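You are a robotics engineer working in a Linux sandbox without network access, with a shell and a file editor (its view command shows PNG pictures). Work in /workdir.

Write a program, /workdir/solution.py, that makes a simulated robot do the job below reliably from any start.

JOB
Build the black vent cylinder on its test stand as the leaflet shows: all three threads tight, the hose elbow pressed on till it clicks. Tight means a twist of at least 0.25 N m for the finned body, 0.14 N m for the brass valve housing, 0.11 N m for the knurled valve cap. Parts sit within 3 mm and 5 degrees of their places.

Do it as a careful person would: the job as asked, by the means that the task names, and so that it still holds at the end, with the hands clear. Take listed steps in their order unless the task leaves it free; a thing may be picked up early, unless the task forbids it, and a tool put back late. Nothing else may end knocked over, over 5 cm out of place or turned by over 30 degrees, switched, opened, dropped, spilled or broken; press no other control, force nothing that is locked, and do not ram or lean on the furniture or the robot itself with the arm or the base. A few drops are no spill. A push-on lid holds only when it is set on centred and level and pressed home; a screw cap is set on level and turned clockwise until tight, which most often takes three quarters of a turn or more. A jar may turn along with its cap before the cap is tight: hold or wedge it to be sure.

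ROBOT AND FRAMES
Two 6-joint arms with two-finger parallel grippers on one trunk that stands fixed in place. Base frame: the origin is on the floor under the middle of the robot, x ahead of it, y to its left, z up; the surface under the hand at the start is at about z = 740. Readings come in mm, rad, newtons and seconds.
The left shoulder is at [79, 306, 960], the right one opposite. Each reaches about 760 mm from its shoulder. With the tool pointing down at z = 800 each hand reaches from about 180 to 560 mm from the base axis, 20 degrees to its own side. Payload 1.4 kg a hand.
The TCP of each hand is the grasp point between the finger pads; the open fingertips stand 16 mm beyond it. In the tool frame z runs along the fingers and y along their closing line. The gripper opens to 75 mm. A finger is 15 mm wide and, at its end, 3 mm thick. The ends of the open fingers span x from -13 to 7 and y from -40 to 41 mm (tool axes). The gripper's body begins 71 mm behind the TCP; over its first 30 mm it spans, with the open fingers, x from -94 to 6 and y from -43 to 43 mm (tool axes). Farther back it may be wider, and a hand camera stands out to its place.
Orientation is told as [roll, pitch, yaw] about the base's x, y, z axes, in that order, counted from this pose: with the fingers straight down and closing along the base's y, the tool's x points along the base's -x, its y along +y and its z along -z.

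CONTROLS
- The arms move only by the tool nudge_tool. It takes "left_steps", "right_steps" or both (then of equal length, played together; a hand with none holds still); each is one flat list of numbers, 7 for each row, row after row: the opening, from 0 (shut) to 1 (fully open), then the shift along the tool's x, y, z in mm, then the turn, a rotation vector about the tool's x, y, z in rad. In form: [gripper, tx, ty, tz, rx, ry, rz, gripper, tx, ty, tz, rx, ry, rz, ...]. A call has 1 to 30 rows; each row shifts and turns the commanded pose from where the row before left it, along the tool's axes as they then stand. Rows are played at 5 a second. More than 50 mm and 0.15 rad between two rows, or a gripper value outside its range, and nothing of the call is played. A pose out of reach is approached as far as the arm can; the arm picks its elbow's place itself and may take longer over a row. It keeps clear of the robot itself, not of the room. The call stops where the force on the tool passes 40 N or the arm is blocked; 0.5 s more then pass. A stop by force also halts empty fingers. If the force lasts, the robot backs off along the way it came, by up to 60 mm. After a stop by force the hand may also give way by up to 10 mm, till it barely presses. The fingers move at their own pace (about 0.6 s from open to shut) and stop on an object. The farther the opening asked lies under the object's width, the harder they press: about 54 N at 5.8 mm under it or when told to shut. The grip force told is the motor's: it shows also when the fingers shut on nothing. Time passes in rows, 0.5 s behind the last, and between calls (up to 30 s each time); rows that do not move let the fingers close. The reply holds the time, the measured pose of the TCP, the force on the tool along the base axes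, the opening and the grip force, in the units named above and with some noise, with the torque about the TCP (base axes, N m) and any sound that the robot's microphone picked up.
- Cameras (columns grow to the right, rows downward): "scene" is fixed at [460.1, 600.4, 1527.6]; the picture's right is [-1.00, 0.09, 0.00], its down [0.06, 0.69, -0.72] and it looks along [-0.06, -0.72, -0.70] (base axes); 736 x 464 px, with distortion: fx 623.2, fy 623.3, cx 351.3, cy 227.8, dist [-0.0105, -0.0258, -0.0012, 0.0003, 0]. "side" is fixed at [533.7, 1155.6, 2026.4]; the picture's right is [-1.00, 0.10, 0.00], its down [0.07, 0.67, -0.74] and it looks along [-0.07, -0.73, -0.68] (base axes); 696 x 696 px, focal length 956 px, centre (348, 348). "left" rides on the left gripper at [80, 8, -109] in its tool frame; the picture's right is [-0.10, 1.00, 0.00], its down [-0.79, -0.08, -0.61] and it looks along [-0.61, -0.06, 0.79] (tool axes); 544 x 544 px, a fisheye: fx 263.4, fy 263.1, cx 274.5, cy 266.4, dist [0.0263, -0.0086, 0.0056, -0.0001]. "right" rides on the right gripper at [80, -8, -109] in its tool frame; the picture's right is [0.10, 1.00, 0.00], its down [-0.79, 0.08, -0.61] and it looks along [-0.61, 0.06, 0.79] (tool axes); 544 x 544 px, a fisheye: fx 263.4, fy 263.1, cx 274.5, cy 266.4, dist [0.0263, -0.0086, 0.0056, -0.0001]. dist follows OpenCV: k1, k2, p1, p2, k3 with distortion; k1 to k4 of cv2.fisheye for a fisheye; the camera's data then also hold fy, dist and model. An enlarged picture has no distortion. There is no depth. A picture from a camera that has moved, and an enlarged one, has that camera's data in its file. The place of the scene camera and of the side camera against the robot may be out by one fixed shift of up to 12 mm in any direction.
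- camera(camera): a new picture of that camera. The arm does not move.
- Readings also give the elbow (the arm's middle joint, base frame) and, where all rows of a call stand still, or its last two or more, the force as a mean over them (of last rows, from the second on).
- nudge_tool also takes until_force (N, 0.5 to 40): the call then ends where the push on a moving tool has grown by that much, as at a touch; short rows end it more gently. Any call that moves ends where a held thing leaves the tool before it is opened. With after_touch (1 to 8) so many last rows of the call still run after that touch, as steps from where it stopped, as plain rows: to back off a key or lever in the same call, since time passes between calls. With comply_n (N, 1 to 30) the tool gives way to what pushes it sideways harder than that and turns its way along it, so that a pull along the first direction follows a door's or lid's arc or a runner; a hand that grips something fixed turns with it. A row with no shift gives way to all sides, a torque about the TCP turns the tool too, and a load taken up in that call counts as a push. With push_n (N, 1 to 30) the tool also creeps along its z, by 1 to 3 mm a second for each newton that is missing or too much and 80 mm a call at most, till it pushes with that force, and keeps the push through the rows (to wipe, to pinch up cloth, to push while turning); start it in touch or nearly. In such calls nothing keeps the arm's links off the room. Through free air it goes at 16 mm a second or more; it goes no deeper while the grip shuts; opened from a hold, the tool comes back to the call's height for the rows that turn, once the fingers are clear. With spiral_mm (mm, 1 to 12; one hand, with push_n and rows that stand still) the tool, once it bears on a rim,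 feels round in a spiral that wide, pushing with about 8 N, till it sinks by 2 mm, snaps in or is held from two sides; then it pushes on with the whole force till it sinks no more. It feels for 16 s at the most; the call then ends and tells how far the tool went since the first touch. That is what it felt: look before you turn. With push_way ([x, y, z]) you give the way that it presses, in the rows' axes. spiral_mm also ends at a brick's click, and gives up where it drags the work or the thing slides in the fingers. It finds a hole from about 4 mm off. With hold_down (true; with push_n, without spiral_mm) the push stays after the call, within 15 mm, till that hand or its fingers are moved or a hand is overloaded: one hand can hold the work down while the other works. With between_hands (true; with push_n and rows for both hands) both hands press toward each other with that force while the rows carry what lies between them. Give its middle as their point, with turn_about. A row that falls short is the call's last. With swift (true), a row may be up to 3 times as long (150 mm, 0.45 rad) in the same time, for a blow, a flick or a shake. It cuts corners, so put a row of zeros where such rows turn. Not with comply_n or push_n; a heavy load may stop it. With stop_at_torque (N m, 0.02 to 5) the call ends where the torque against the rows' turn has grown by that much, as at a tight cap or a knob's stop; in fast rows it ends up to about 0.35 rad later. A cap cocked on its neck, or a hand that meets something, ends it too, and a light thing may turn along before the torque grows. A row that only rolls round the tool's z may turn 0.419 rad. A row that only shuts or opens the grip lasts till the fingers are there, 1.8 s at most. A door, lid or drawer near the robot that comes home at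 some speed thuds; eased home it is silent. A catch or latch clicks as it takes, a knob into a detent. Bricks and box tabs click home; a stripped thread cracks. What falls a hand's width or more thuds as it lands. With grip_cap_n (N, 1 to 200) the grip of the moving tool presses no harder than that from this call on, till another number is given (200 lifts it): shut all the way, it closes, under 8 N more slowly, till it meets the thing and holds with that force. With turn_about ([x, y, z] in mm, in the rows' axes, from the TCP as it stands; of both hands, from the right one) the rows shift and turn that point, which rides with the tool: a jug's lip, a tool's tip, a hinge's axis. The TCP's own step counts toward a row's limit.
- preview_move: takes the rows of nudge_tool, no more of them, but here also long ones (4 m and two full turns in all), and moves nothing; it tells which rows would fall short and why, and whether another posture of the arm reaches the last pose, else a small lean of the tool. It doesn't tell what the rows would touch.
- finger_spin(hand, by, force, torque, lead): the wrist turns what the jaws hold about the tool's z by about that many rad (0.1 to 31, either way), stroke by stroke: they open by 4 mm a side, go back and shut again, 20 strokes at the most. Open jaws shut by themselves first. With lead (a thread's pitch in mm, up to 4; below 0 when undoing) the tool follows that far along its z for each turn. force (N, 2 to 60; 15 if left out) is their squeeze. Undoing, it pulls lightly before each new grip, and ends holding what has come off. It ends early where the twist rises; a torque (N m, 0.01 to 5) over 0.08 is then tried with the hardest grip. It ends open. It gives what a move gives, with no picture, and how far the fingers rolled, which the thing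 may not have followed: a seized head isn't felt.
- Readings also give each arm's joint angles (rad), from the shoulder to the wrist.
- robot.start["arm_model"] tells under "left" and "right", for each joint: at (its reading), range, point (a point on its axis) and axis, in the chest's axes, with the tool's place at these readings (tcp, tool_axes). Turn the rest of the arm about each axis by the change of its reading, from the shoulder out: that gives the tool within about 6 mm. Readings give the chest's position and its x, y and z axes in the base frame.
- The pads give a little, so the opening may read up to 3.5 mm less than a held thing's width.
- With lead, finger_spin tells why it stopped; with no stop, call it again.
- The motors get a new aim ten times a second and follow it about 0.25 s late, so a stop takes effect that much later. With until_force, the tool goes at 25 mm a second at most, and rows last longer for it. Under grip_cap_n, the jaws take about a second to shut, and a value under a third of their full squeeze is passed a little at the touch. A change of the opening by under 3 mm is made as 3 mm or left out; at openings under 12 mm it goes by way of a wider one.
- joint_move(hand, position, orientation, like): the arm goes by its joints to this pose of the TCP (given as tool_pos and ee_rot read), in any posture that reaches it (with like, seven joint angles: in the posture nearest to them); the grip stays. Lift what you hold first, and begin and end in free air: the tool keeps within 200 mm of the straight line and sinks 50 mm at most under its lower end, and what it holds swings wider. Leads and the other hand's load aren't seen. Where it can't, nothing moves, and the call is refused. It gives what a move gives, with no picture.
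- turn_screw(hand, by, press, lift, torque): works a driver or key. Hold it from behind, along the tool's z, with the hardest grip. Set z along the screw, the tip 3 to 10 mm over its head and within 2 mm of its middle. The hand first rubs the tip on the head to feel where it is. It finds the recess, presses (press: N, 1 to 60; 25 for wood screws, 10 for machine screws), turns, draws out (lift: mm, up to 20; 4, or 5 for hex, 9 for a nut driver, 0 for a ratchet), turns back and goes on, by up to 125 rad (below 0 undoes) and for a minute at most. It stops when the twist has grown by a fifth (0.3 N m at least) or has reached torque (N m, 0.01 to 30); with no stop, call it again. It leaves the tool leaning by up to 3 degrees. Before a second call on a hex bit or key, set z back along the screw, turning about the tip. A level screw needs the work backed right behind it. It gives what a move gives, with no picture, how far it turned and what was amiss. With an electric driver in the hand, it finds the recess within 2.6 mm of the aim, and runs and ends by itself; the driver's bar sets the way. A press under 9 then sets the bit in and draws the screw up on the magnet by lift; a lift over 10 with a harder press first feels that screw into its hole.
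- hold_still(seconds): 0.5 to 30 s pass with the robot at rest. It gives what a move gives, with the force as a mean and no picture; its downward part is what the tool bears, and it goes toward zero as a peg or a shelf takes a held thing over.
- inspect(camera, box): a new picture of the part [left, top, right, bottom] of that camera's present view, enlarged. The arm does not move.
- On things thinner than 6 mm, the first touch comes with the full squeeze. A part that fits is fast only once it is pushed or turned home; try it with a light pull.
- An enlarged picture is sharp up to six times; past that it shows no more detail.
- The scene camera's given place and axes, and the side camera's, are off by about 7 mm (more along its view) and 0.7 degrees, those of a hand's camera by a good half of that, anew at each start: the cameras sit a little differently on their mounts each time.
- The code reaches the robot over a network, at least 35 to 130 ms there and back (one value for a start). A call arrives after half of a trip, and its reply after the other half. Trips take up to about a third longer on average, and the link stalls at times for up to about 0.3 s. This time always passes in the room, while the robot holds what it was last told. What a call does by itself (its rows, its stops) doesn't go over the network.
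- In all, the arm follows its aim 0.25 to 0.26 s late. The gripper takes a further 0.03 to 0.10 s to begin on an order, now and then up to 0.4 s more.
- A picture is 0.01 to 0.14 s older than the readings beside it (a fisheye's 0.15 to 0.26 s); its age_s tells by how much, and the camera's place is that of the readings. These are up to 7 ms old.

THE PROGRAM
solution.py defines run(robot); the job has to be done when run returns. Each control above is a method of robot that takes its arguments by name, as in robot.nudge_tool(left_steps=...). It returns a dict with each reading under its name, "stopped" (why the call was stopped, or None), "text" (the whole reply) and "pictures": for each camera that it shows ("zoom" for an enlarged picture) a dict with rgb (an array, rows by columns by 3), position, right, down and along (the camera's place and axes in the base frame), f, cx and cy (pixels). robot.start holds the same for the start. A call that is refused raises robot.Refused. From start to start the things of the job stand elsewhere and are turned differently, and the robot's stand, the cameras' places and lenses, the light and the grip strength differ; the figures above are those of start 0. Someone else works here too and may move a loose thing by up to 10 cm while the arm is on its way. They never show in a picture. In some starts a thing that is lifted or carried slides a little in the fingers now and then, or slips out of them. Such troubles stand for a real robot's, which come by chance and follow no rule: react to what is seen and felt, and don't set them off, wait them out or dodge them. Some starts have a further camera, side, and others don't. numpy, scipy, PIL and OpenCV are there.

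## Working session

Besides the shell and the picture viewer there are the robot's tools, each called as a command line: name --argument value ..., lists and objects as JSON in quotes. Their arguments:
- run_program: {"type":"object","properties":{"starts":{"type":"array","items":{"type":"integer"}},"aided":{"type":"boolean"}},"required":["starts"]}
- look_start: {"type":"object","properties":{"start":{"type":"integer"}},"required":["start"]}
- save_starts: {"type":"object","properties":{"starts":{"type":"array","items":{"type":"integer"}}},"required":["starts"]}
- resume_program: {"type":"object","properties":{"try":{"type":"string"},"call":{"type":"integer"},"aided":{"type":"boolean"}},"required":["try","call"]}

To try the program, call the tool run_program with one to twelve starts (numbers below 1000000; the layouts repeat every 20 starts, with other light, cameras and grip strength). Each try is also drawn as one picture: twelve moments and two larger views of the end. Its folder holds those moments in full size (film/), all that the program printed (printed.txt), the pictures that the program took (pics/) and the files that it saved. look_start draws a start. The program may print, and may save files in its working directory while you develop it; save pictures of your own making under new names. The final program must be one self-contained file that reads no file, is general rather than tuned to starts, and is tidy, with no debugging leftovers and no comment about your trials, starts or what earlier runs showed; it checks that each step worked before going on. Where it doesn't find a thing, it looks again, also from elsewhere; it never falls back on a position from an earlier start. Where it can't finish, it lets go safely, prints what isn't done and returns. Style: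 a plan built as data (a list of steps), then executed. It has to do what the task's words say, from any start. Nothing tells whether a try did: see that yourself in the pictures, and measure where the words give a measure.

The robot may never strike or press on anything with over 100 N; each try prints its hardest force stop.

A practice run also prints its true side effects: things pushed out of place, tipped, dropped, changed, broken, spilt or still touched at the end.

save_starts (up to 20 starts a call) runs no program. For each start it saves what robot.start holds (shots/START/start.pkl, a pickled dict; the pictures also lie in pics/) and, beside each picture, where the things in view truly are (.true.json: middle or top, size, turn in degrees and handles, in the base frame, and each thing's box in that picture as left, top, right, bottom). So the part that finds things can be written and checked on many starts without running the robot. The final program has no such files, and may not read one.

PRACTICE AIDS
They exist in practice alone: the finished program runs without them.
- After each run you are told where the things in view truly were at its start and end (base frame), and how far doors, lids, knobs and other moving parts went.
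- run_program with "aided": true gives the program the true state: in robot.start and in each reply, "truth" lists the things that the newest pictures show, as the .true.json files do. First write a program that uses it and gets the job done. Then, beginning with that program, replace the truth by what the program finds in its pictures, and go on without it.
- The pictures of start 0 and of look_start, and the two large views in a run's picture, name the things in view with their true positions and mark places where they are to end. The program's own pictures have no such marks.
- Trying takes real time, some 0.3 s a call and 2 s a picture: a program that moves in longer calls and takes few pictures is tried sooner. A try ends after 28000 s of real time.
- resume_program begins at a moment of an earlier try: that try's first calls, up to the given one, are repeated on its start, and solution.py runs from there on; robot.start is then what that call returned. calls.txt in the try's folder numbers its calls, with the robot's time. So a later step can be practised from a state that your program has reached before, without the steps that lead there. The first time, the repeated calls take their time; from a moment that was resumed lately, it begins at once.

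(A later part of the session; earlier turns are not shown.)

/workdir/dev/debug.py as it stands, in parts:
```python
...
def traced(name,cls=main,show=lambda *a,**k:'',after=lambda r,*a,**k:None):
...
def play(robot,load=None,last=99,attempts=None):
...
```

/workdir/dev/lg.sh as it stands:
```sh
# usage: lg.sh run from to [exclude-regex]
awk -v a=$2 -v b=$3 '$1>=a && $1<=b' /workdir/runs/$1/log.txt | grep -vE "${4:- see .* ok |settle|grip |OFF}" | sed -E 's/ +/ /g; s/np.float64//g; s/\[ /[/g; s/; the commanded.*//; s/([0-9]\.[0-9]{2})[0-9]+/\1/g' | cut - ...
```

View /workdir/runs/039_start201/film.png

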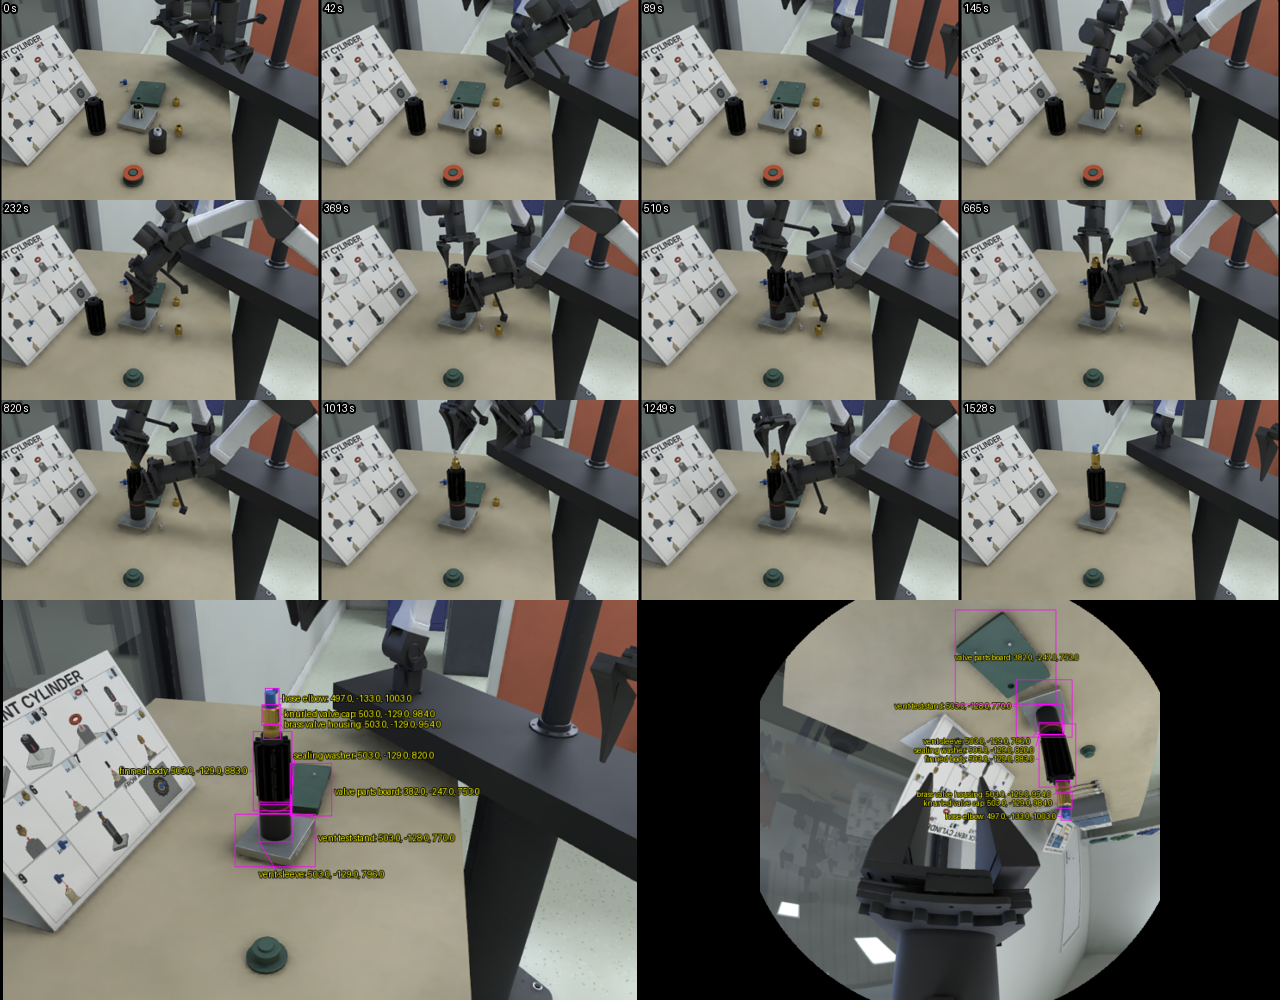

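```bash
cd /workdir; ls runs/039_start201; ls runs/039_start201/pics | tail -3; tail -150 runs/039_start201/calls.txt | cut -c1-110 | grep -v inspect | tail -60
```

```text
calls.txt
film
film.png
pics
printed.txt
solution.py
996_zoom.png
999_zoom.json
999_zoom.png
1473 1431.6 s hold_still
1475 1433.1 s nudge_tool
1476 1434.2 s nudge_tool
1477 1435.3 s hold_still
1479 1436.8 s nudge_tool
1480 1437.9 s hold_still
1482 1439.1 s nudge_tool
1483 1440.3 s nudge_tool
1484 1442.0 s nudge_tool
1485 1443.2 s hold_still
1489 1449.5 s nudge_tool
1490 1453.9 s nudge_tool
1491 1455.0 s hold_still
1500 1458.1 s nudge_tool
1501 1459.1 s nudge_tool
1502 1460.2 s nudge_tool
1503 1461.3 s nudge_tool
1504 1462.3 s nudge_tool
1505 1463.4 s nudge_tool
1506 1464.5 s nudge_tool
1507 1465.6 s hold_still
1516 1468.3 s nudge_tool
1517 1469.3 s nudge_tool
1518 1470.4 s nudge_tool
1519 1471.5 s hold_still
1528 1474.2 s nudge_tool
1529 1475.2 s nudge_tool
1530 1476.2 s nudge_tool
1531 1477.3 s nudge_tool
1532 1478.5 s hold_still
1541 1481.2 s nudge_tool
1542 1482.5 s nudge_tool
1543 1484.1 s nudge_tool
1544 1485.2 s hold_still
1553 1491.1 s nudge_tool
1554 1494.4 s nudge_tool
1555 1497.7 s nudge_tool
1556 1498.9 s hold_still
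1558 1500.3 s nudge_tool
1559 1501.3 s nudge_tool
1560 1502.5 s hold_still
1562 1503.9 s nudge_tool
1563 1505.0 s hold_still
1565 1506.3 s nudge_tool
1566 1507.3 s nudge_tool
1567 1508.3 s nudge_tool
1568 1509.6 s nudge_tool
1569 1510.7 s nudge_tool
1570 1511.8 s nudge_tool
1571 1512.8 s nudge_tool
1572 1513.9 s nudge_tool
1573 1514.9 s nudge_tool
1574 1516.0 s nudge_tool
1575 1517.0 s nudge_tool
1576 1518.3 s nudge_tool
1577 1520.4 s nudge_tool
1578 1521.4 s nudge_tool
1579 1522.7 s nudge_tool
1580 1524.3 s nudge_tool
1581 1527.6 s nudge_tool
```

```bash
cd /workdir; ls -l --time-style=full-iso runs/039_start201 | cut -c30-; python - <<'EOF'
import glob,os,time
for run in ('039_start201','038_start112'):
    fs=sorted(glob.glob(f'/workdir/runs/{run}/pics/*.png'),key=lambda f:int(os.path.basename(f).split('_')[0]))
    print(run,len(fs),[(os.path.basename(f)[:4],time.strftime('%H:%M:%S',time.gmtime(os.path.getmtime(f)))) for f in fs[::60]])
EOF
uptime; nproc; df -h /workdir | tail -1; free -g
```

```text
974 1970-01-01 00:00:00.000000000 +0000 calls.txt
096 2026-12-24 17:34:02.975228021 +0000 film
178 1970-01-01 00:00:00.000000000 +0000 film.png
536 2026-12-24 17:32:48.723289717 +0000 pics
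104 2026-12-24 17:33:18.459225893 +0000 printed.txt
487 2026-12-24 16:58:05.864420810 +0000 solution.py
039_start201 753 [('000_', '00:00:00'), ('069_', '00:00:00'), ('158_', '00:00:00'), ('264_', '00:00:00'), ('374_', '00:00:00'), ('478_', '00:00:00'), ('688_', '00:00:00'), ('944_', '00:00:00'), ('1061', '00:00:00'), ('1179', '00:00:00'), ('1389', '00:00:00'), ('1464', '00:00:00'), ('1575', '00:00:00')]
038_start112 985 [('000_', '00:00:00'), ('074_', '00:00:00'), ('155_', '00:00:00'), ('288_', '00:00:00'), ('371_', '00:00:00'), ('456_', '00:00:00'), ('561_', '00:00:00'), ('685_', '00:00:00'), ('884_', '00:00:00'), ('953_', '00:00:00'), ('1102', '00:00:00'), ('1280', '00:00:00'), ('1340', '00:00:00'), ('1431', '00:00:00'), ('1491', '00:00:00'), ('1552', '00:00:00'), ('1632', '00:00:00')]
 17:36:22 up 13:31,  0 users,  load average: 0.00, 0.03, 0.02
2
/dev/vda        252G  8.0G   74G  10% /
               total        used        free      shared  buff/cache   available
Mem:               3           0           3           0           0           3
Swap:              0           0           0
```

```bash
cd /workdir; python - <<'EOF'
import glob,os,time
for run in sorted(glob.glob('/workdir/runs/03[3-8]*')):
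    fs=sorted(glob.glob(f'{run}/s[0-9]*.jpg'))
    if fs: print(run[-14:],len(fs),[(os.path.basename(f)[1:5],time.strftime('%H:%M',time.gmtime(os.path.getmtime(f)))) for f in fs[::max(len(fs)//4,1)]+fs[-1:]])
EOF
```

```text
uns/034_start1 356 [('0005', '07:13'), ('0131', '07:15'), ('0297', '07:19'), ('0464', '07:22'), ('0708', '07:29')]
ns/034_start11 558 [('0005', '07:13'), ('0270', '07:18'), ('0522', '07:23'), ('0951', '07:36'), ('1277', '07:45'), ('1278', '07:45')]
ns/034_start15 750 [('0005', '07:13'), ('0329', '07:19'), ('0789', '07:31'), ('1338', '07:46'), ('1681', '07:56'), ('1682', '07:56')]
ns/034_start18 524 [('0005', '07:13'), ('0203', '07:17'), ('0425', '07:21'), ('0878', '07:34'), ('1176', '07:41')]
uns/034_start2 369 [('0005', '07:13'), ('0135', '07:16'), ('0277', '07:19'), ('0437', '07:22'), ('0687', '07:29'), ('0687', '07:29')]
uns/034_start3 446 [('0005', '07:13'), ('0168', '07:17'), ('0391', '07:21'), ('0592', '07:25'), ('0809', '07:29'), ('0814', '07:29')]
uns/034_start4 582 [('0005', '07:13'), ('0252', '07:18'), ('0559', '07:24'), ('0843', '07:28'), ('1188', '07:37'), ('1193', '07:37')]
uns/034_start7 575 [('0005', '07:13'), ('0211', '07:17'), ('0530', '07:26'), ('0851', '07:33'), ('1190', '07:42'), ('1192', '07:42')]
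ns/035_start15 138 [('0005', '15:48'), ('0042', '15:48'), ('0078', '15:49'), ('0151', '15:50'), ('0230', '15:51'), ('0231', '15:51')]
ns/036_start15 143 [('0005', '15:55'), ('0043', '15:55'), ('0082', '15:56'), ('0154', '15:57'), ('0268', '15:58'), ('0276', '15:58')]
s/038_start101 337 [('0005', '16:12'), ('0110', '16:13'), ('0261', '16:15'), ('0419', '16:18'), ('0528', '16:21'), ('0528', '16:21')]
s/038_start112 725 [('0005', '16:12'), ('0290', '16:16'), ('0603', '16:21'), ('1193', '16:37'), ('1602', '16:45'), ('1602', '16:45')]
```

```bash
cd /workdir; cat >> dev/debug.py <<'EOF'
traced('suppose_seated',Cell,lambda *a:None,lambda r,c,t:(t.name,'%.2f'%r))
EOF
cp solution.py tmp/solution_039.py
cat > dev/stub.py <<'EOF'
import sys;sys.path.insert(0,'/workdir/dev')
from debug import *
N=['sleeve','washer','body','housing','poppet','spring','cap','elbow']
def run(robot):
    s=int(os.getcwd().split('start')[-1]);S['cap']=2200
    play(robot)
EOF
cp dev/stub.py solution.py; cd tmp && python -c "
import sys;sys.path.insert(0,'/workdir');import solution"; ls /workdir/tmp/STOP
```

```text
ls: cannot access '/workdir/tmp/STOP': No such file or directory
```

run_program --starts '[40,42,43,44,45,46,48,49,50,52,53,54]' --aided true

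```text
start 40: the program crashed; ended at 1444 s after 2200 calls; force stops 0; side effects: none; picture: runs/040_start40/film.png
truly, at the start (base frame, mm): vent test stand middle [360.0, -54.0, 770.0], turned 165.0 degrees; vent sleeve middle [518.0, 75.0, 776.0], turned 121.0 degrees; sealing washer middle [644.0, 138.0, 764.0], turned 157.0 degrees; valve poppet middle [588.0, -150.0, 753.0], turned -18.0 degrees; valve spring middle [457.0, -296.0, 751.0], turned -20.0 degrees; finned body middle [617.0, -85.0, 801.0], turned 22.0 degrees; brass valve housing middle [427.0, -336.0, 759.0], turned -100.0 degrees; knurled valve cap middle [254.0, -459.0, 757.0], turned 27.0 degrees; hose elbow middle [365.0, -198.0, 751.0], turned -123.0 degrees; valve parts board middle [311.0, -318.0, 753.0], turned -135.0 degrees; washer rest middle [644.0, 138.0, 753.0], turned -113.0 degrees; vent leaflet middle [739.0, -323.0, 873.0], turned -120.0 degrees
truly, at the end (base frame, mm): vent test stand middle [360.0, -55.0, 770.0], turned 165.0 degrees; vent sleeve middle [360.0, -55.0, 796.0], turned 103.0 degrees; sealing washer middle [360.0, -55.0, 820.0], turned 121.0 degrees; valve poppet middle [360.0, -55.0, 972.0], turned 4.0 degrees; valve spring middle [360.0, -55.0, 976.0], turned 18.0 degrees; finned body middle [360.0, -55.0, 883.0], turned 50.0 degrees; brass valve housing middle [360.0, -55.0, 954.0], turned -111.0 degrees; knurled valve cap middle [360.0, -55.0, 984.0], turned 51.0 degrees; hose elbow middle [350.0, -48.0, 1004.0], turned 147.0 degrees; valve parts board middle [311.0, -318.0, 753.0], turned -135.0 degrees
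", line 1655, in mount
    take_stock(cell)
    ~~~~~~~~~~^^^^^^
  File "/workdir/dev/main.py", line 1261, in take_stock
    locate(cell, *(name for name, kind in KINDS.items() if kind.hold))
    ~~~~~~^^^^^^^^^^^^^^^^^^^^^^^^^^^^^^^^^^^^^^^^^^^^^^^^^^^^^^^^^^^^
  File "/workdir/dev/main.py", line 1188, in locate
    cell.find(thing, TILES, thing.kind.postures(fallen), least)
    ~~~~~~~~~^^^^^^^^^^^^^^^^^^^^^^^^^^^^^^^^^^^^^^^^^^^^^^^^^^
  File "/workdir/dev/debug.py", line 11, in <lambda>
    old=getattr(cls,name);setattr(cls,name,lambda *a,**k:f(old,*a,**k))
                                                         ~^^^^^^^^^^^^
  File "/workdir/dev/debug.py", line 46, in _
    t0=time.process_time();old(self,thing,*a,**k);ok=thing.known;t=S['truth'].get(thing.name)
                           ~~~^^^^^^^^^^^^^^^^^^^
  File "/workdir/dev/main.py", line 1148, in find
    for guesses in self.guesses(thing, tiles, postures):
                   ~~~~~~~~~~~~^^^^^^^^^^^^^^^^^^^^^^^^
  File "/workdir/dev/main.py", line 1134, in guesses
    yield from suggested(tiles, postures)
  File "/workdir/dev/main.py", line 1132, in suggested
    yield [partial(self.suppose, thing, T, camera) for T in self.candidates(thing, camera, spots, ways)]
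                                                            ~~~~~~~~~~~~~~~^^^^^^^^^^^^^^^^^^^^^^^^^^^^
  File "/workdir/dev/main.py", line 1088, in candidates
    view = self.picture(camera) if thing.kind.extent > 25 else self.tile(camera, middle)
                                                               ~~~~~~~~~^^^^^^^^^^^^^^^^
  File "/workdir/dev/main.py", line 1073, in tile
    self.shots[key] = self.zoom(camera, pixels[shown], 10) if shown.sum() > 8 else None
                      ~~~~~~~~~^^^^^^^^^^^^^^^^^^^^^^^^^^^
  File "/workdir/dev/main.py", line 1023, in zoom
    return View(self.call("inspect", camera=camera.name, box=box.ravel().tolist())["pictures"]["zoom"], camera)
                ~~~~~~~~~^^^^^^^^^^^^^^^^^^^^^^^^^^^^^^^^^^^^^^^^^^^^^^^^^^^^^^^^^
  File "/workdir/dev/debug.py", line 11, in <lambda>
    old=getattr(cls,name);setattr(cls,name,lambda *a,**k:f(old,*a,**k))
                                                         ~^^^^^^^^^^^^
  File "/workdir/dev/debug.py", line 137, in _
    if S['own']>S.get('cap',2400) or os.path.exists('/workdir/tmp/STOP'): raise RuntimeError('dev cap')
                                                                          ^^^^^^^^^^^^^^^^^^^^^^^^^^^^^
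RuntimeError: dev cap

start 42: the program ran to its end; ended at 1405 s after 1477 calls; force stops 0; side effects: none; picture: runs/040_start42/film.png
truly, at the start (base frame, mm): vent test stand middle [472.0, -117.0, 770.0], turned 89.0 degrees; vent sleeve middle [467.0, 103.0, 776.0], turned -104.0 degrees; sealing washer middle [568.0, 77.0, 764.0], turned 180.0 degrees; valve poppet middle [465.0, -36.0, 753.0], turned -163.0 degrees; valve spring middle [613.0, -320.0, 751.0], turned 174.0 degrees; finned body middle [588.0, -74.0, 801.0], turned -151.0 degrees; brass valve housing middle [491.0, 37.0, 759.0], turned 173.0 degrees; knurled valve cap middle [610.0, -281.0, 757.0], turned 124.0 degrees; hose elbow middle [376.0, -292.0, 751.0], turned -154.0 degrees; black coax plug middle [469.0, 397.0, 747.0], turned -90.0 degrees; black coax plug middle [469.0, 453.0, 747.0], turned -90.0 degrees; valve parts board middle [495.0, -305.0, 753.0], turned -90.0 degrees; white coax plug middle [469.0, 487.0, 747.0], turned -90.0 degrees; white coax plug middle [469.0, 543.0, 747.0], turned -90.0 degrees; black coax lead middle [585.0, 424.0, 743.0]; white coax lead middle [585.0, 514.0, 743.0]
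truly, at the end (base frame, mm): vent test stand middle [472.0, -118.0, 770.0], turned 89.0 degrees; vent sleeve middle [472.0, -118.0, 796.0], turned -122.0 degrees; sealing washer middle [472.0, -119.0, 820.0], turned 147.0 degrees; valve poppet middle [473.0, -118.0, 972.0], turned -120.0 degrees; valve spring middle [472.0, -118.0, 976.0], turned 143.0 degrees; finned body middle [472.0, -118.0, 883.0], turned -138.0 degrees; brass valve housing middle [472.0, -118.0, 954.0], turned 178.0 degrees; knurled valve cap middle [472.0, -118.0, 984.0], turned -179.0 degrees; hose elbow middle [473.0, -110.0, 1003.0], turned 86.0 degrees; black coax plug middle [469.0, 397.0, 747.0], turned -90.0 degrees; black coax plug middle [469.0, 453.0, 747.0], turned -90.0 degrees; valve parts board middle [495.0, -305.0, 753.0], turned -90.0 degrees; white coax plug middle [469.0, 487.0, 747.0], turned -90.0 degrees; white coax plug middle [469.0, 543.0, 747.0], turned -90.0 degrees; black coax lead middle [585.0, 424.0, 743.0]; white coax lead middle [585.0, 514.0, 743.0]
The vent cylinder is built.
cpu 85

start 43: the program ran to its end; ended at 1418 s after 1567 calls; force stops 0; side effects: none; picture: runs/040_start43/film.png
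truly, at the start (base frame, mm): vent test stand middle [665.0, -109.0, 770.0], turned 71.0 degrees; vent sleeve middle [355.0, -213.0, 776.0], turned -13.0 degrees; sealing washer middle [463.0, 69.0, 764.0], turned -170.0 degrees; valve poppet middle [506.0, -532.0, 753.0], turned 172.0 degrees; valve spring middle [462.0, -237.0, 751.0], turned 73.0 degrees; finned body middle [624.0, 26.0, 801.0], turned -11.0 degrees; brass valve housing middle [475.0, -132.0, 759.0], turned -149.0 degrees; knurled valve cap middle [572.0, -240.0, 757.0], turned 12.0 degrees; hose elbow middle [665.0, -233.0, 751.0], turned -168.0 degrees; washer rest middle [463.0, 69.0, 753.0], turned -80.0 degrees; valve parts board middle [545.0, -405.0, 753.0], turned -90.0 degrees; black coax plug middle [519.0, 297.0, 747.0], turned -90.0 degrees; black coax plug middle [519.0, 353.0, 747.0], turned -90.0 degrees
truly, at the end (base frame, mm): vent test stand middle [434.0, -112.0, 770.0], turned 70.0 degrees; vent sleeve middle [435.0, -112.0, 796.0], turned -2.0 degrees; sealing washer middle [435.0, -113.0, 820.0], turned 171.0 degrees; valve poppet middle [435.0, -113.0, 972.0], turned -128.0 degrees; valve spring middle [435.0, -112.0, 976.0], turned 87.0 degrees; finned body middle [435.0, -112.0, 883.0], turned 8.0 degrees; brass valve housing middle [435.0, -112.0, 954.0], turned -138.0 degrees; knurled valve cap middle [435.0, -112.0, 984.0], turned 54.0 degrees; hose elbow middle [395.0, 23.0, 751.0], turned 134.0 degrees; black coax plug middle [519.0, 297.0, 747.0], turned -90.0 degrees; black coax plug middle [519.0, 353.0, 747.0], turned -90.0 degrees; white coax plug middle [519.0, 387.0, 747.0], turned -90.0 degrees; white coax plug middle [519.0, 443.0, 747.0], turned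 -90.0 degrees; valve parts board middle [545.0, -405.0, 753.0], turned -90.0 degrees; washer rest middle [462.0, 68.0, 753.0], turned -80.0 degrees
press on the hose elbow till it clicks: the left arm has no free way
press on the hose elbow till it clicks: the right arm has no free way
press on the hose elbow till it clicks: the right arm has no free way
press on the hose elbow till it clicks: the right arm has no free way
press on the hose elbow till it clicks: the right arm has no free way
press on the hose elbow till it clicks: the right arm has no free way
Not done: press on the hose elbow till it clicks; clear the hands
cpu 102

start 44: the program ran to its end; ended at 1504 s after 1628 calls; force stops 0; side effects: none; picture: runs/040_start44/film.png
truly, at the start (base frame, mm): vent test stand middle [679.0, -103.0, 770.0], turned -120.0 degrees; vent sleeve middle [534.0, -57.0, 776.0], turned 58.0 degrees; sealing washer middle [734.0, 190.0, 764.0], turned 151.0 degrees; valve poppet middle [361.0, -97.0, 753.0], turned -158.0 degrees; valve spring middle [436.0, -64.0, 751.0], turned 2.0 degrees; finned body middle [477.0, 36.0, 801.0], turned -39.0 degrees; brass valve housing middle [339.0, -153.0, 759.0], turned 116.0 degrees; knurled valve cap middle [489.0, -305.0, 757.0], turned 155.0 degrees; hose elbow middle [421.0, -328.0, 751.0], turned -142.0 degrees; valve parts board middle [382.0, -247.0, 753.0], turned -135.0 degrees
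truly, at the end (base frame, mm): vent test stand middle [514.0, -124.0, 770.0], turned -125.0 degrees; vent sleeve middle [514.0, -124.0, 796.0], turned 97.0 degrees; sealing washer middle [514.0, -124.0, 820.0], turned 113.0 degrees; valve poppet middle [514.0, -125.0, 972.0], turned -170.0 degrees; finned body middle [514.0, -124.0, 883.0], turned -44.0 degrees; brass valve housing middle [514.0, -124.0, 954.0], turned 165.0 degrees; knurled valve cap middle [514.0, -124.0, 984.0], turned -161.0 degrees; hose elbow middle [509.0, -131.0, 1003.0], turned -124.0 degrees; valve parts board middle [382.0, -247.0, 753.0], turned -135.0 degrees
bring the stand within reach of both hands: the right arm was stopped: stopped in row 2 (right hand): the arm was blocked; the commanded pose is now the measured one
The vent cylinder is built.
cpu 90

start 45: the program ran to its end; ended at 1148 s after 1202 calls; force stops 0; side effects: none; picture: runs/040_start45/film.png
truly, at the start (base frame, mm): vent test stand middle [367.0, 144.0, 770.0], turned 85.0 degrees; vent sleeve middle [531.0, 97.0, 776.0], turned 13.0 degrees; sealing washer middle [362.0, 294.0, 764.0], turned -146.0 degrees; valve poppet middle [458.0, 63.0, 753.0], turned -139.0 degrees; valve spring middle [554.0, -171.0, 751.0], turned 112.0 degrees; finned body middle [223.0, 202.0, 801.0], turned -37.0 degrees; brass valve housing middle [504.0, 223.0, 759.0], turned 146.0 degrees; knurled valve cap middle [557.0, -48.0, 757.0], turned 160.0 degrees; hose elbow middle [554.0, -218.0, 751.0], turned 84.0 degrees; washer rest middle [362.0, 294.0, 753.0], turned -56.0 degrees; valve parts board middle [445.0, -155.0, 753.0], turned -90.0 degrees; black coax plug middle [419.0, 547.0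, 747.0], turned -90.0 degrees
truly, at the end (base frame, mm): vent test stand middle [367.0, 144.0, 770.0], turned 85.0 degrees; vent sleeve middle [367.0, 145.0, 796.0], turned 4.0 degrees; sealing washer middle [366.0, 145.0, 820.0], turned 176.0 degrees; valve poppet middle [367.0, 145.0, 972.0], turned -171.0 degrees; valve spring middle [367.0, 144.0, 976.0], turned 140.0 degrees; finned body middle [367.0, 145.0, 883.0], turned -3.0 degrees; brass valve housing middle [367.0, 145.0, 954.0], turned 179.0 degrees; knurled valve cap middle [367.0, 145.0, 984.0], turned -157.0 degrees; hose elbow middle [362.0, 151.0, 1003.0], turned 125.0 degrees; washer rest middle [361.0, 294.0, 753.0], turned -57.0 degrees; valve parts board middle [445.0, -155.0, 753.0], turned -90.0 degrees; black coax plug middle [419.0, 547.0, 747.0], turned -90.0 degrees; black coax plug middle [420.0, 603.0, 747.0], turned -90.0 degrees; white coax plug middle [420.0, 637.0, 747.0], turned -90.0 degrees
The vent cylinder is built.
cpu 79

start 46: the program ran to its end; ended at 1326 s after 1420 calls; force stops 0; side effects: none; picture: runs/040_start46/film.png
truly, at the start (base frame, mm): vent test stand middle [537.0, 75.0, 770.0], turned -76.0 degrees; vent sleeve middle [378.0, 184.0, 776.0], turned 22.0 degrees; sealing washer middle [481.0, 463.0, 764.0], turned 158.0 degrees; valve poppet middle [535.0, 190.0, 753.0], turned -160.0 degrees; valve spring middle [449.0, -225.0, 751.0], turned 116.0 degrees; finned body middle [536.0, 253.0, 801.0], turned -109.0 degrees; brass valve housing middle [624.0, -92.0, 759.0], turned 47.0 degrees; knurled valve cap middle [461.0, 223.0, 757.0], turned 123.0 degrees; hose elbow middle [421.0, 16.0, 751.0], turned -114.0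 degrees; valve parts board middle [445.0, -105.0, 753.0], turned -90.0 degrees; black coax plug middle [420.0, 597.0, 747.0], turned -90.0 degrees; washer rest middle [481.0, 463.0, 753.0], turned -112.0 degrees; black coax plug middle [420.0, 653.0, 747.0], turned -90.0 degrees; white coax plug middle [420.0, 687.0, 747.0], turned -90.0 degrees; white coax plug middle [420.0, 743.0, 747.0], turned -90.0 degrees; black coax lead middle [535.0, 625.0, 743.0]
truly, at the end (base frame, mm): vent test stand middle [486.0, 97.0, 770.0], turned -78.0 degrees; vent sleeve middle [486.0, 97.0, 796.0], turned -2.0 degrees; sealing washer middle [485.0, 97.0, 820.0], turned 104.0 degrees; valve poppet middle [486.0, 96.0, 972.0], turned -107.0 degrees; valve spring middle [486.0, 97.0, 976.0], turned 131.0 degrees; finned body middle [486.0, 97.0, 883.0], turned -121.0 degrees; brass valve housing middle [486.0, 97.0, 954.0], turned 61.0 degrees; knurled valve cap middle [486.0, 97.0, 984.0], turned 142.0 degrees; hose elbow middle [488.0, 89.0, 1003.0], turned -75.0 degrees; washer rest middle [481.0, 463.0, 753.0], turned -112.0 degrees; valve parts board middle [445.0, -105.0, 753.0], turned -90.0 degrees; black coax plug middle [420.0, 597.0, 747.0], turned -90.0 degrees
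The vent cylinder is built.
cpu 83

start 48: the program ran to its end; ended at 1231 s after 1364 calls; force stops 0; side effects: none; picture: runs/040_start48/film.png
truly, at the start (base frame, mm): vent test stand middle [479.0, 200.0, 770.0], turned -68.0 degrees; vent sleeve middle [236.0, 128.0, 776.0], turned 76.0 degrees; sealing washer middle [428.0, 409.0, 764.0], turned 172.0 degrees; valve poppet middle [345.0, 125.0, 753.0], turned 107.0 degrees; valve spring middle [543.0, -168.0, 751.0], turned 155.0 degrees; finned body middle [430.0, 510.0, 801.0], turned -128.0 degrees; brass valve housing middle [546.0, 4.0, 759.0], turned 115.0 degrees; knurled valve cap middle [449.0, 63.0, 757.0], turned -31.0 degrees; hose elbow middle [312.0, 37.0, 751.0], turned -158.0 degrees; valve parts board middle [445.0, -105.0, 753.0], turned -90.0 degrees; washer rest middle [428.0, 409.0, 753.0], turned -98.0 degrees; black coax plug middle [420.0, 597.0, 747.0], turned -90.0 degrees
truly, at the end (base frame, mm): vent test stand middle [405.0, 186.0, 770.0], turned -65.0 degrees; vent sleeve middle [405.0, 186.0, 796.0], turned 111.0 degrees; sealing washer middle [406.0, 186.0, 820.0], turned -167.0 degrees; valve poppet middle [405.0, 186.0, 972.0], turned 51.0 degrees; valve spring middle [406.0, 187.0, 976.0], turned -169.0 degrees; finned body middle [405.0, 186.0, 883.0], turned -155.0 degrees; brass valve housing middle [405.0, 186.0, 954.0], turned 125.0 degrees; knurled valve cap middle [405.0, 186.0, 984.0], turned 4.0 degrees; hose elbow middle [409.0, 179.0, 1003.0], turned -65.0 degrees; washer rest middle [428.0, 409.0, 753.0], turned -98.0 degrees; valve parts board middle [445.0, -105.0, 753.0], turned -90.0 degrees; black coax plug middle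 [420.0, 597.0, 747.0], turned -90.0 degrees
bring the stand within reach of both hands: the stand is no longer where it was
press on the hose elbow till it clicks: the elbow is no longer where it was
The vent cylinder is built.
cpu 89

start 49: the program ran to its end; ended at 1330 s after 1509 calls; force stops 0; side effects: none; picture: runs/040_start49/film.png
truly, at the start (base frame, mm): vent test stand middle [481.0, 13.0, 770.0], turned -74.0 degrees; vent sleeve middle [261.0, 164.0, 776.0], turned -89.0 degrees; sealing washer middle [455.0, 336.0, 764.0], turned 156.0 degrees; valve poppet middle [570.0, 44.0, 753.0], turned -118.0 degrees; valve spring middle [351.0, 56.0, 751.0], turned 11.0 degrees; finned body middle [552.0, 349.0, 801.0], turned -131.0 degrees; brass valve housing middle [477.0, 147.0, 759.0], turned 113.0 degrees; knurled valve cap middle [343.0, -256.0, 757.0], turned -64.0 degrees; hose elbow middle [539.0, -285.0, 751.0], turned -108.0 degrees; valve parts board middle [445.0, -205.0, 753.0], turned -90.0 degrees; washer rest middle [455.0, 336.0, 753.0], turned -114.0 degrees
truly, at the end (base frame, mm): vent test stand middle [375.0, -38.0, 770.0], turned -74.0 degrees; vent sleeve middle [375.0, -38.0, 796.0], turned -120.0 degrees; sealing washer middle [376.0, -38.0, 820.0], turned 110.0 degrees; valve poppet middle [376.0, -38.0, 972.0], turned -137.0 degrees; valve spring middle [375.0, -38.0, 976.0], turned 22.0 degrees; finned body middle [375.0, -38.0, 883.0], turned -158.0 degrees; brass valve housing middle [375.0, -38.0, 954.0], turned 100.0 degrees; knurled valve cap middle [375.0, -38.0, 984.0], turned 6.0 degrees; hose elbow middle [373.0, -45.0, 1003.0], turned -107.0 degrees; washer rest middle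 [455.0, 336.0, 753.0], turned -113.0 degrees; valve parts board middle [445.0, -205.0, 753.0], turned -90.0 degrees; black coax plug middle [419.0, 497.0, 747.0], turned -90.0 degrees; black coax plug middle [419.0, 553.0, 747.0], turned -90.0 degrees; white coax plug middle [419.0, 587.0, 747.0], turned -90.0 degrees; black coax lead middle [535.0, 525.0, 743.0]
press on the hose elbow till it clicks: the elbow is no longer where it was
press on the hose elbow till it clicks: the fingers missed the elbow
The vent cylinder is built.
cpu 111

start 50: the program ran to its end; ended at 1299 s after 1423 calls; force stops 0; side effects: none; picture: runs/040_start50/film.png
truly, at the start (base frame, mm): vent test stand middle [337.0, 134.0, 770.0], turned -152.0 degrees; vent sleeve middle [300.0, 319.0, 776.0], turned -111.0 degrees; sealing washer middle [390.0, 316.0, 764.0], turned 169.0 degrees; valve poppet middle [565.0, -88.0, 753.0], turned -79.0 degrees; valve spring middle [507.0, -237.0, 751.0], turned 124.0 degrees; finned body middle [533.0, 413.0, 801.0], turned 92.0 degrees; brass valve housing middle [454.0, 108.0, 759.0], turned 96.0 degrees; knurled valve cap middle [525.0, 145.0, 757.0], turned 16.0 degrees; hose elbow middle [523.0, -187.0, 751.0], turned -128.0 degrees; washer rest middle [390.0, 316.0, 753.0], turned -101.0 degrees; valve parts board middle [445.0, -105.0, 753.0], turned -90.0 degrees
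truly, at the end (base frame, mm): vent test stand middle [338.0, 134.0, 770.0], turned -152.0 degrees; vent sleeve middle [338.0, 135.0, 796.0], turned -144.0 degrees; sealing washer middle [338.0, 135.0, 820.0], turned 136.0 degrees; valve poppet middle [338.0, 135.0, 972.0], turned -46.0 degrees; valve spring middle [338.0, 136.0, 976.0], turned 172.0 degrees; finned body middle [338.0, 135.0, 883.0], turned 66.0 degrees; brass valve housing middle [338.0, 135.0, 954.0], turned 20.0 degrees; knurled valve cap middle [338.0, 135.0, 984.0], turned 21.0 degrees; hose elbow middle [343.0, 128.0, 1003.0], turned -53.0 degrees; washer rest middle [390.0, 316.0, 753.0], turned -101.0 degrees; valve parts board middle [445.0, -105.0, 753.0], turned -90.0 degrees; black coax plug middle [420.0, 597.0, 747.0], turned -90.0 degrees
screw in the brass housing: the housing is no longer where it was
press on the hose elbow till it clicks: the right arm has no free way
press on the hose elbow till it clicks: the elbow is no longer where it was
The vent cylinder is built.
cpu 105

start 52: the program ran to its end; ended at 1555 s after 1649 calls; force stops 0; side effects: none; picture: runs/040_start52/film.png
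truly, at the start (base frame, mm): vent test stand middle [557.0, 191.0, 770.0], turned -121.0 degrees; vent sleeve middle [407.0, 338.0, 776.0], turned -32.0 degrees; sealing washer middle [418.0, 463.0, 764.0], turned -166.0 degrees; valve poppet middle [381.0, 127.0, 753.0], turned -100.0 degrees; valve spring middle [413.0, 69.0, 751.0], turned 89.0 degrees; finned body middle [580.0, 436.0, 801.0], turned -49.0 degrees; brass valve housing middle [618.0, 11.0, 759.0], turned -54.0 degrees; knurled valve cap middle [411.0, 218.0, 757.0], turned 88.0 degrees; hose elbow middle [549.0, -176.0, 751.0], turned 15.0 degrees; valve parts board middle [495.0, -55.0, 753.0], turned -90.0 degrees; washer rest middle [418.0, 463.0, 753.0], turned -76.0 degrees
truly, at the end (base frame, mm): vent test stand middle [485.0, 148.0, 770.0], turned -120.0 degrees; vent sleeve middle [486.0, 149.0, 796.0], turned -56.0 degrees; sealing washer middle [486.0, 149.0, 820.0], turned 142.0 degrees; valve poppet middle [486.0, 149.0, 972.0], turned -98.0 degrees; valve spring middle [486.0, 149.0, 976.0], turned 90.0 degrees; finned body middle [486.0, 149.0, 883.0], turned -58.0 degrees; brass valve housing middle [486.0, 149.0, 954.0], turned -58.0 degrees; knurled valve cap middle [486.0, 149.0, 984.0], turned 105.0 degrees; hose elbow middle [482.0, 142.0, 1003.0], turned -120.0 degrees; washer rest middle [418.0, 463.0, 753.0], turned -76.0 degrees; valve parts board middle [495.0, -55.0, 753.0], turned -90.0 degrees
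press on the hose elbow till it clicks: the elbow is no longer where it was
press on the hose elbow till it clicks: the left arm has no free way
The vent cylinder is built.
cpu 98

start 53: the program ran to its end; ended at 682 s after 880 calls; force stops 0; side effects: none; picture: runs/040_start53/film.png
truly, at the start (base frame, mm): vent test stand middle [531.0, 7.0, 770.0], turned 8.0 degrees; vent sleeve middle [498.0, 188.0, 776.0], turned 76.0 degrees; sealing washer middle [448.0, 326.0, 764.0], turned 143.0 degrees; valve poppet middle [636.0, -331.0, 753.0], turned 103.0 degrees; valve spring middle [443.0, -145.0, 751.0], turned 160.0 degrees; finned body middle [619.0, 210.0, 801.0], turned 95.0 degrees; brass valve housing middle [644.0, -114.0, 759.0], turned 17.0 degrees; knurled valve cap middle [421.0, 94.0, 757.0], turned -105.0 degrees; hose elbow middle [431.0, -282.0, 751.0], turned -23.0 degrees; valve parts board middle [545.0, -205.0, 753.0], turned -90.0 degrees; washer rest middle [448.0, 326.0, 753.0], turned -127.0 degrees
truly, at the end (base frame, mm): vent test stand middle [409.0, -66.0, 770.0], turned 7.0 degrees; vent sleeve middle [409.0, -66.0, 796.0], turned 36.0 degrees; sealing washer middle [409.0, -66.0, 820.0], turned 88.0 degrees; valve poppet middle [636.0, -331.0, 753.0], turned 103.0 degrees; valve spring middle [443.0, -145.0, 751.0], turned 160.0 degrees; finned body middle [409.0, -66.0, 883.0], turned 75.0 degrees; brass valve housing middle [706.0, -55.0, 752.0], turned -47.0 degrees; knurled valve cap middle [421.0, 94.0, 757.0], turned -105.0 degrees; hose elbow middle [431.0, -282.0, 751.0], turned -23.0 degrees; washer rest middle [447.0, 326.0, 753.0], turned -126.0 degrees; black coax plug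 middle [519.0, 497.0, 747.0], turned -90.0 degrees; valve parts board middle [545.0, -205.0, 753.0], turned -90.0 degrees; black coax plug middle [519.0, 553.0, 747.0], turned -90.0 degrees
screw in the brass housing: the housing is no longer where it was
screw in the brass housing: no hand can move the housing
screw in the brass housing: no hand can move the housing
screw in the brass housing: no hand can move the housing
screw in the brass housing: no hand can move the housing
screw in the brass housing: no hand can move the housing
Not done: screw in the brass housing; drop in the poppet, head down; set the spring over the poppet; screw on the knurled cap; press on the hose elbow till it clicks; clear the hands
cpu 148

start 54: the program ran to its end; ended at 1466 s after 1589 calls; force stops 0; side effects: none; picture: runs/040_start54/film.png
truly, at the start (base frame, mm): vent test stand middle [442.0, 287.0, 770.0], turned 177.0 degrees; vent sleeve middle [254.0, 401.0, 776.0], turned 92.0 degrees; sealing washer middle [445.0, 504.0, 764.0], turned 145.0 degrees; valve poppet middle [325.0, 102.0, 753.0], turned -110.0 degrees; valve spring middle [365.0, 212.0, 751.0], turned 152.0 degrees; finned body middle [518.0, 409.0, 801.0], turned 156.0 degrees; brass valve housing middle [594.0, -91.0, 759.0], turned -50.0 degrees; knurled valve cap middle [544.0, 207.0, 757.0], turned 23.0 degrees; hose elbow middle [419.0, -127.0, 751.0], turned 53.0 degrees; valve parts board middle [445.0, -5.0, 753.0], turned -90.0 degrees; washer rest middle [445.0, 504.0, 753.0], turned -125.0 degrees
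truly, at the end (base frame, mm): vent test stand middle [375.0, 178.0, 770.0], turned 177.0 degrees; vent sleeve middle [376.0, 178.0, 796.0], turned 11.0 degrees; sealing washer middle [376.0, 178.0, 820.0], turned 93.0 degrees; valve poppet middle [376.0, 178.0, 972.0], turned -118.0 degrees; valve spring middle [376.0, 178.0, 976.0], turned 110.0 degrees; finned body middle [376.0, 178.0, 883.0], turned 133.0 degrees; brass valve housing middle [376.0, 178.0, 954.0], turned 20.0 degrees; knurled valve cap middle [376.0, 178.0, 984.0], turned 43.0 degrees; hose elbow middle [368.0, 178.0, 1003.0], turned 178.0 degrees; washer rest middle [445.0, 504.0, 753.0], turned -125.0 degrees; valve parts board middle [445.0, -5.0, 753.0], turned -90.0 degrees
The vent cylinder is built.
cpu 141
```

```bash
cd /workdir; for s in 40 43 45 48 49 50 52; do echo == $s $(ls runs/040_start$s | grep step09); done; sh dev/lg.sh 040_start45 1080 1300
```

```text
== 40 step09_1144.pkl
== 43 step09_1441.pkl
== 45 step09_1092.pkl
== 48 step09_1219.pkl
== 49 step09_1245.pkl
== 50 step09_1206.pkl
== 52 step09_1403.pkl
1092 1044 < seated cap [0. -0. 31.9] [0. -0.1]
1092 1044 >> mount elbow cpu 73
1099 1053 < barb_way 84 85.0
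1099 1053 >> close_on ('right', 'elbow', 'lean 0.75 r 489 w 16')
1116 1072 see elbow scene NO q=0.41 sh=0.53 d2=3 w2=3 [0.4 0.4 -0.8 -0.5 3.4 6.7] err [-5.4 -2. 0.8]
1118 1072 < pick [8.5 -0.2 19.1] lean 43.4 roll -0.1 w 14.8 meant [9.7 -0. 19.4]
1128 1083 < watch [0.8 -1.2 63.3] tilt [-1. 0.] guide [-0.1 -0. ] in hand [8.5 -0.2 19. ] lean 43.2 roll -0.1 w 14.8
1136 1086 < watch [-0.3 -0.3 44.1] tilt [0.1 0.7] guide [-0. -0.] in hand [8.7 -0.2 19. ] lean 43.4 roll -0.2 w 14.8
1150 1096 < watch [-1. 1.9 39.1] tilt [-0.2 -0.2] guide [-0. -0.] in hand [8.6 -0.2 18.9] lean 43.5 roll -0.2 w 14.8
1151 1098 < press ((2.5), 0.0) [1.2 -0.8 39.8] tilt [-0.1 -0.1] F [-3. -2.5 -2.5]
1152 1099 < press ((2.5), 1.0) [-1.3 -2.3 34.9] tilt [0.6 0.7] F [-1.7 -2.3 -1.5]
1153 1100 < press ((2.5), 0.0) [1.7 1.3 33.8] tilt [-0.3 -0.1] F [-2.3 -3.7 -2.3]
1154 1101 < press ((2.5), 0) [2.3 -0.1 34. ] tilt [-0.5 -0.2] F [1.8 2.9 2.8]
1155 1102 < press ((2.5), 1.0) [-0.7 -1. 30.7] tilt [0.4 0.2] F [-2. -2.1 -1.5]
1156 1103 < press ((2.5), 0.0) [0.4 0.3 26. ] tilt [0.2 -0. ] F [3.3 3.1 2.3]
1163 1104 < watch [0.5 -0. 25.4] tilt [0.3 0.2] guide [-0. -0.] in hand [8.8 -0.2 19. ] lean 43.7 roll -0.1 w 14.8
1173 1110 < seated elbow [0.2 -0. 25.4] [-0.1 -0. ]
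1173 1110 >> press_home elbow cpu 78
1175 1118 >> close_on ('left', 'elbow', 'lean 0.40 r 333 w 16')
1197 1140 ! None ['heard: snap']
```

```bash
cd /workdir; grep -E "TROUBLE in (mount|press_home)|FIND|>> (mount|press|close_on|set_aside|put_back)|seated|heard" runs/040_start40/log.txt | awk '$1>1000' | sed -E 's/ +/ /g' | cut -c1-150
```

```text
1019 895 < seated cap [-0. -0. 35.6] [-0. 0.1]
1144 1069 < seated cap [-0. -0. 32.1] [-0. 0.2]
1144 1069 >> mount elbow cpu 70
1152 1079 >> close_on ('right', 'elbow', 'lean 0.50 r 326 w 16')
1228 1133 < seated elbow [ 0. 0.1 25.3] [-0. 0.1]
1228 1133 >> press_home elbow cpu 75
1230 1141 >> close_on ('right', 'elbow', 'lean 0.50 r 387 w 16')
1247 1157 TROUBLE in press_home the elbow is no longer where it was
1252 1168 >> mount elbow cpu 76
1320 1169 < suppose_seated elbow 0.00
1352 1169 FIND elbow False [362.1 -52.9 992.3] [-0. 0. 1.] err ? cpu 17.6
1407 1199 < suppose_seated elbow 0.00
1428 1199 FIND elbow False [362.1 -52.9 992.3] [-0. 0. 1.] err ? cpu 12.5
1506 1225 < suppose_seated elbow 0.00
1550 1225 FIND elbow False [362.1 -52.9 992.3] [-0. 0. 1.] err ? cpu 22.3
1604 1263 < suppose_seated elbow 0.00
1622 1263 FIND elbow False [362.1 -52.9 992.3] [-0. 0. 1.] err ? cpu 10.8
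1686 1285 < suppose_seated elbow 0.00
1713 1285 FIND elbow False [362.1 -52.9 992.3] [-0. 0. 1.] err ? cpu 11.6
1781 1308 < suppose_seated elbow 0.00
1812 1308 FIND elbow False [362.1 -52.9 992.3] [-0. 0. 1.] err ? cpu 15.5
1812 1308 TROUBLE in mount the elbow is nowhere to be seen
1813 1332 >> mount elbow cpu 167
1879 1332 < suppose_seated elbow 0.30
1908 1332 FIND elbow False [362.4 -52.3 992.3] [-0. 0. 1.] err ? cpu 15.1
1963 1360 < suppose_seated elbow 0.30
1983 1360 FIND elbow False [362.4 -52.3 992.3] [-0. 0. 1.] err ? cpu 11.5
2062 1385 < suppose_seated elbow 0.00
2100 1385 FIND elbow False [362.4 -52.3 992.3] [-0. 0. 1.] err ? cpu 19.8
2154 1420 < suppose_seated elbow 0.00
2171 1420 FIND elbow False [362.4 -52.3 992.3] [-0. 0. 1.] err ? cpu 9.0
```

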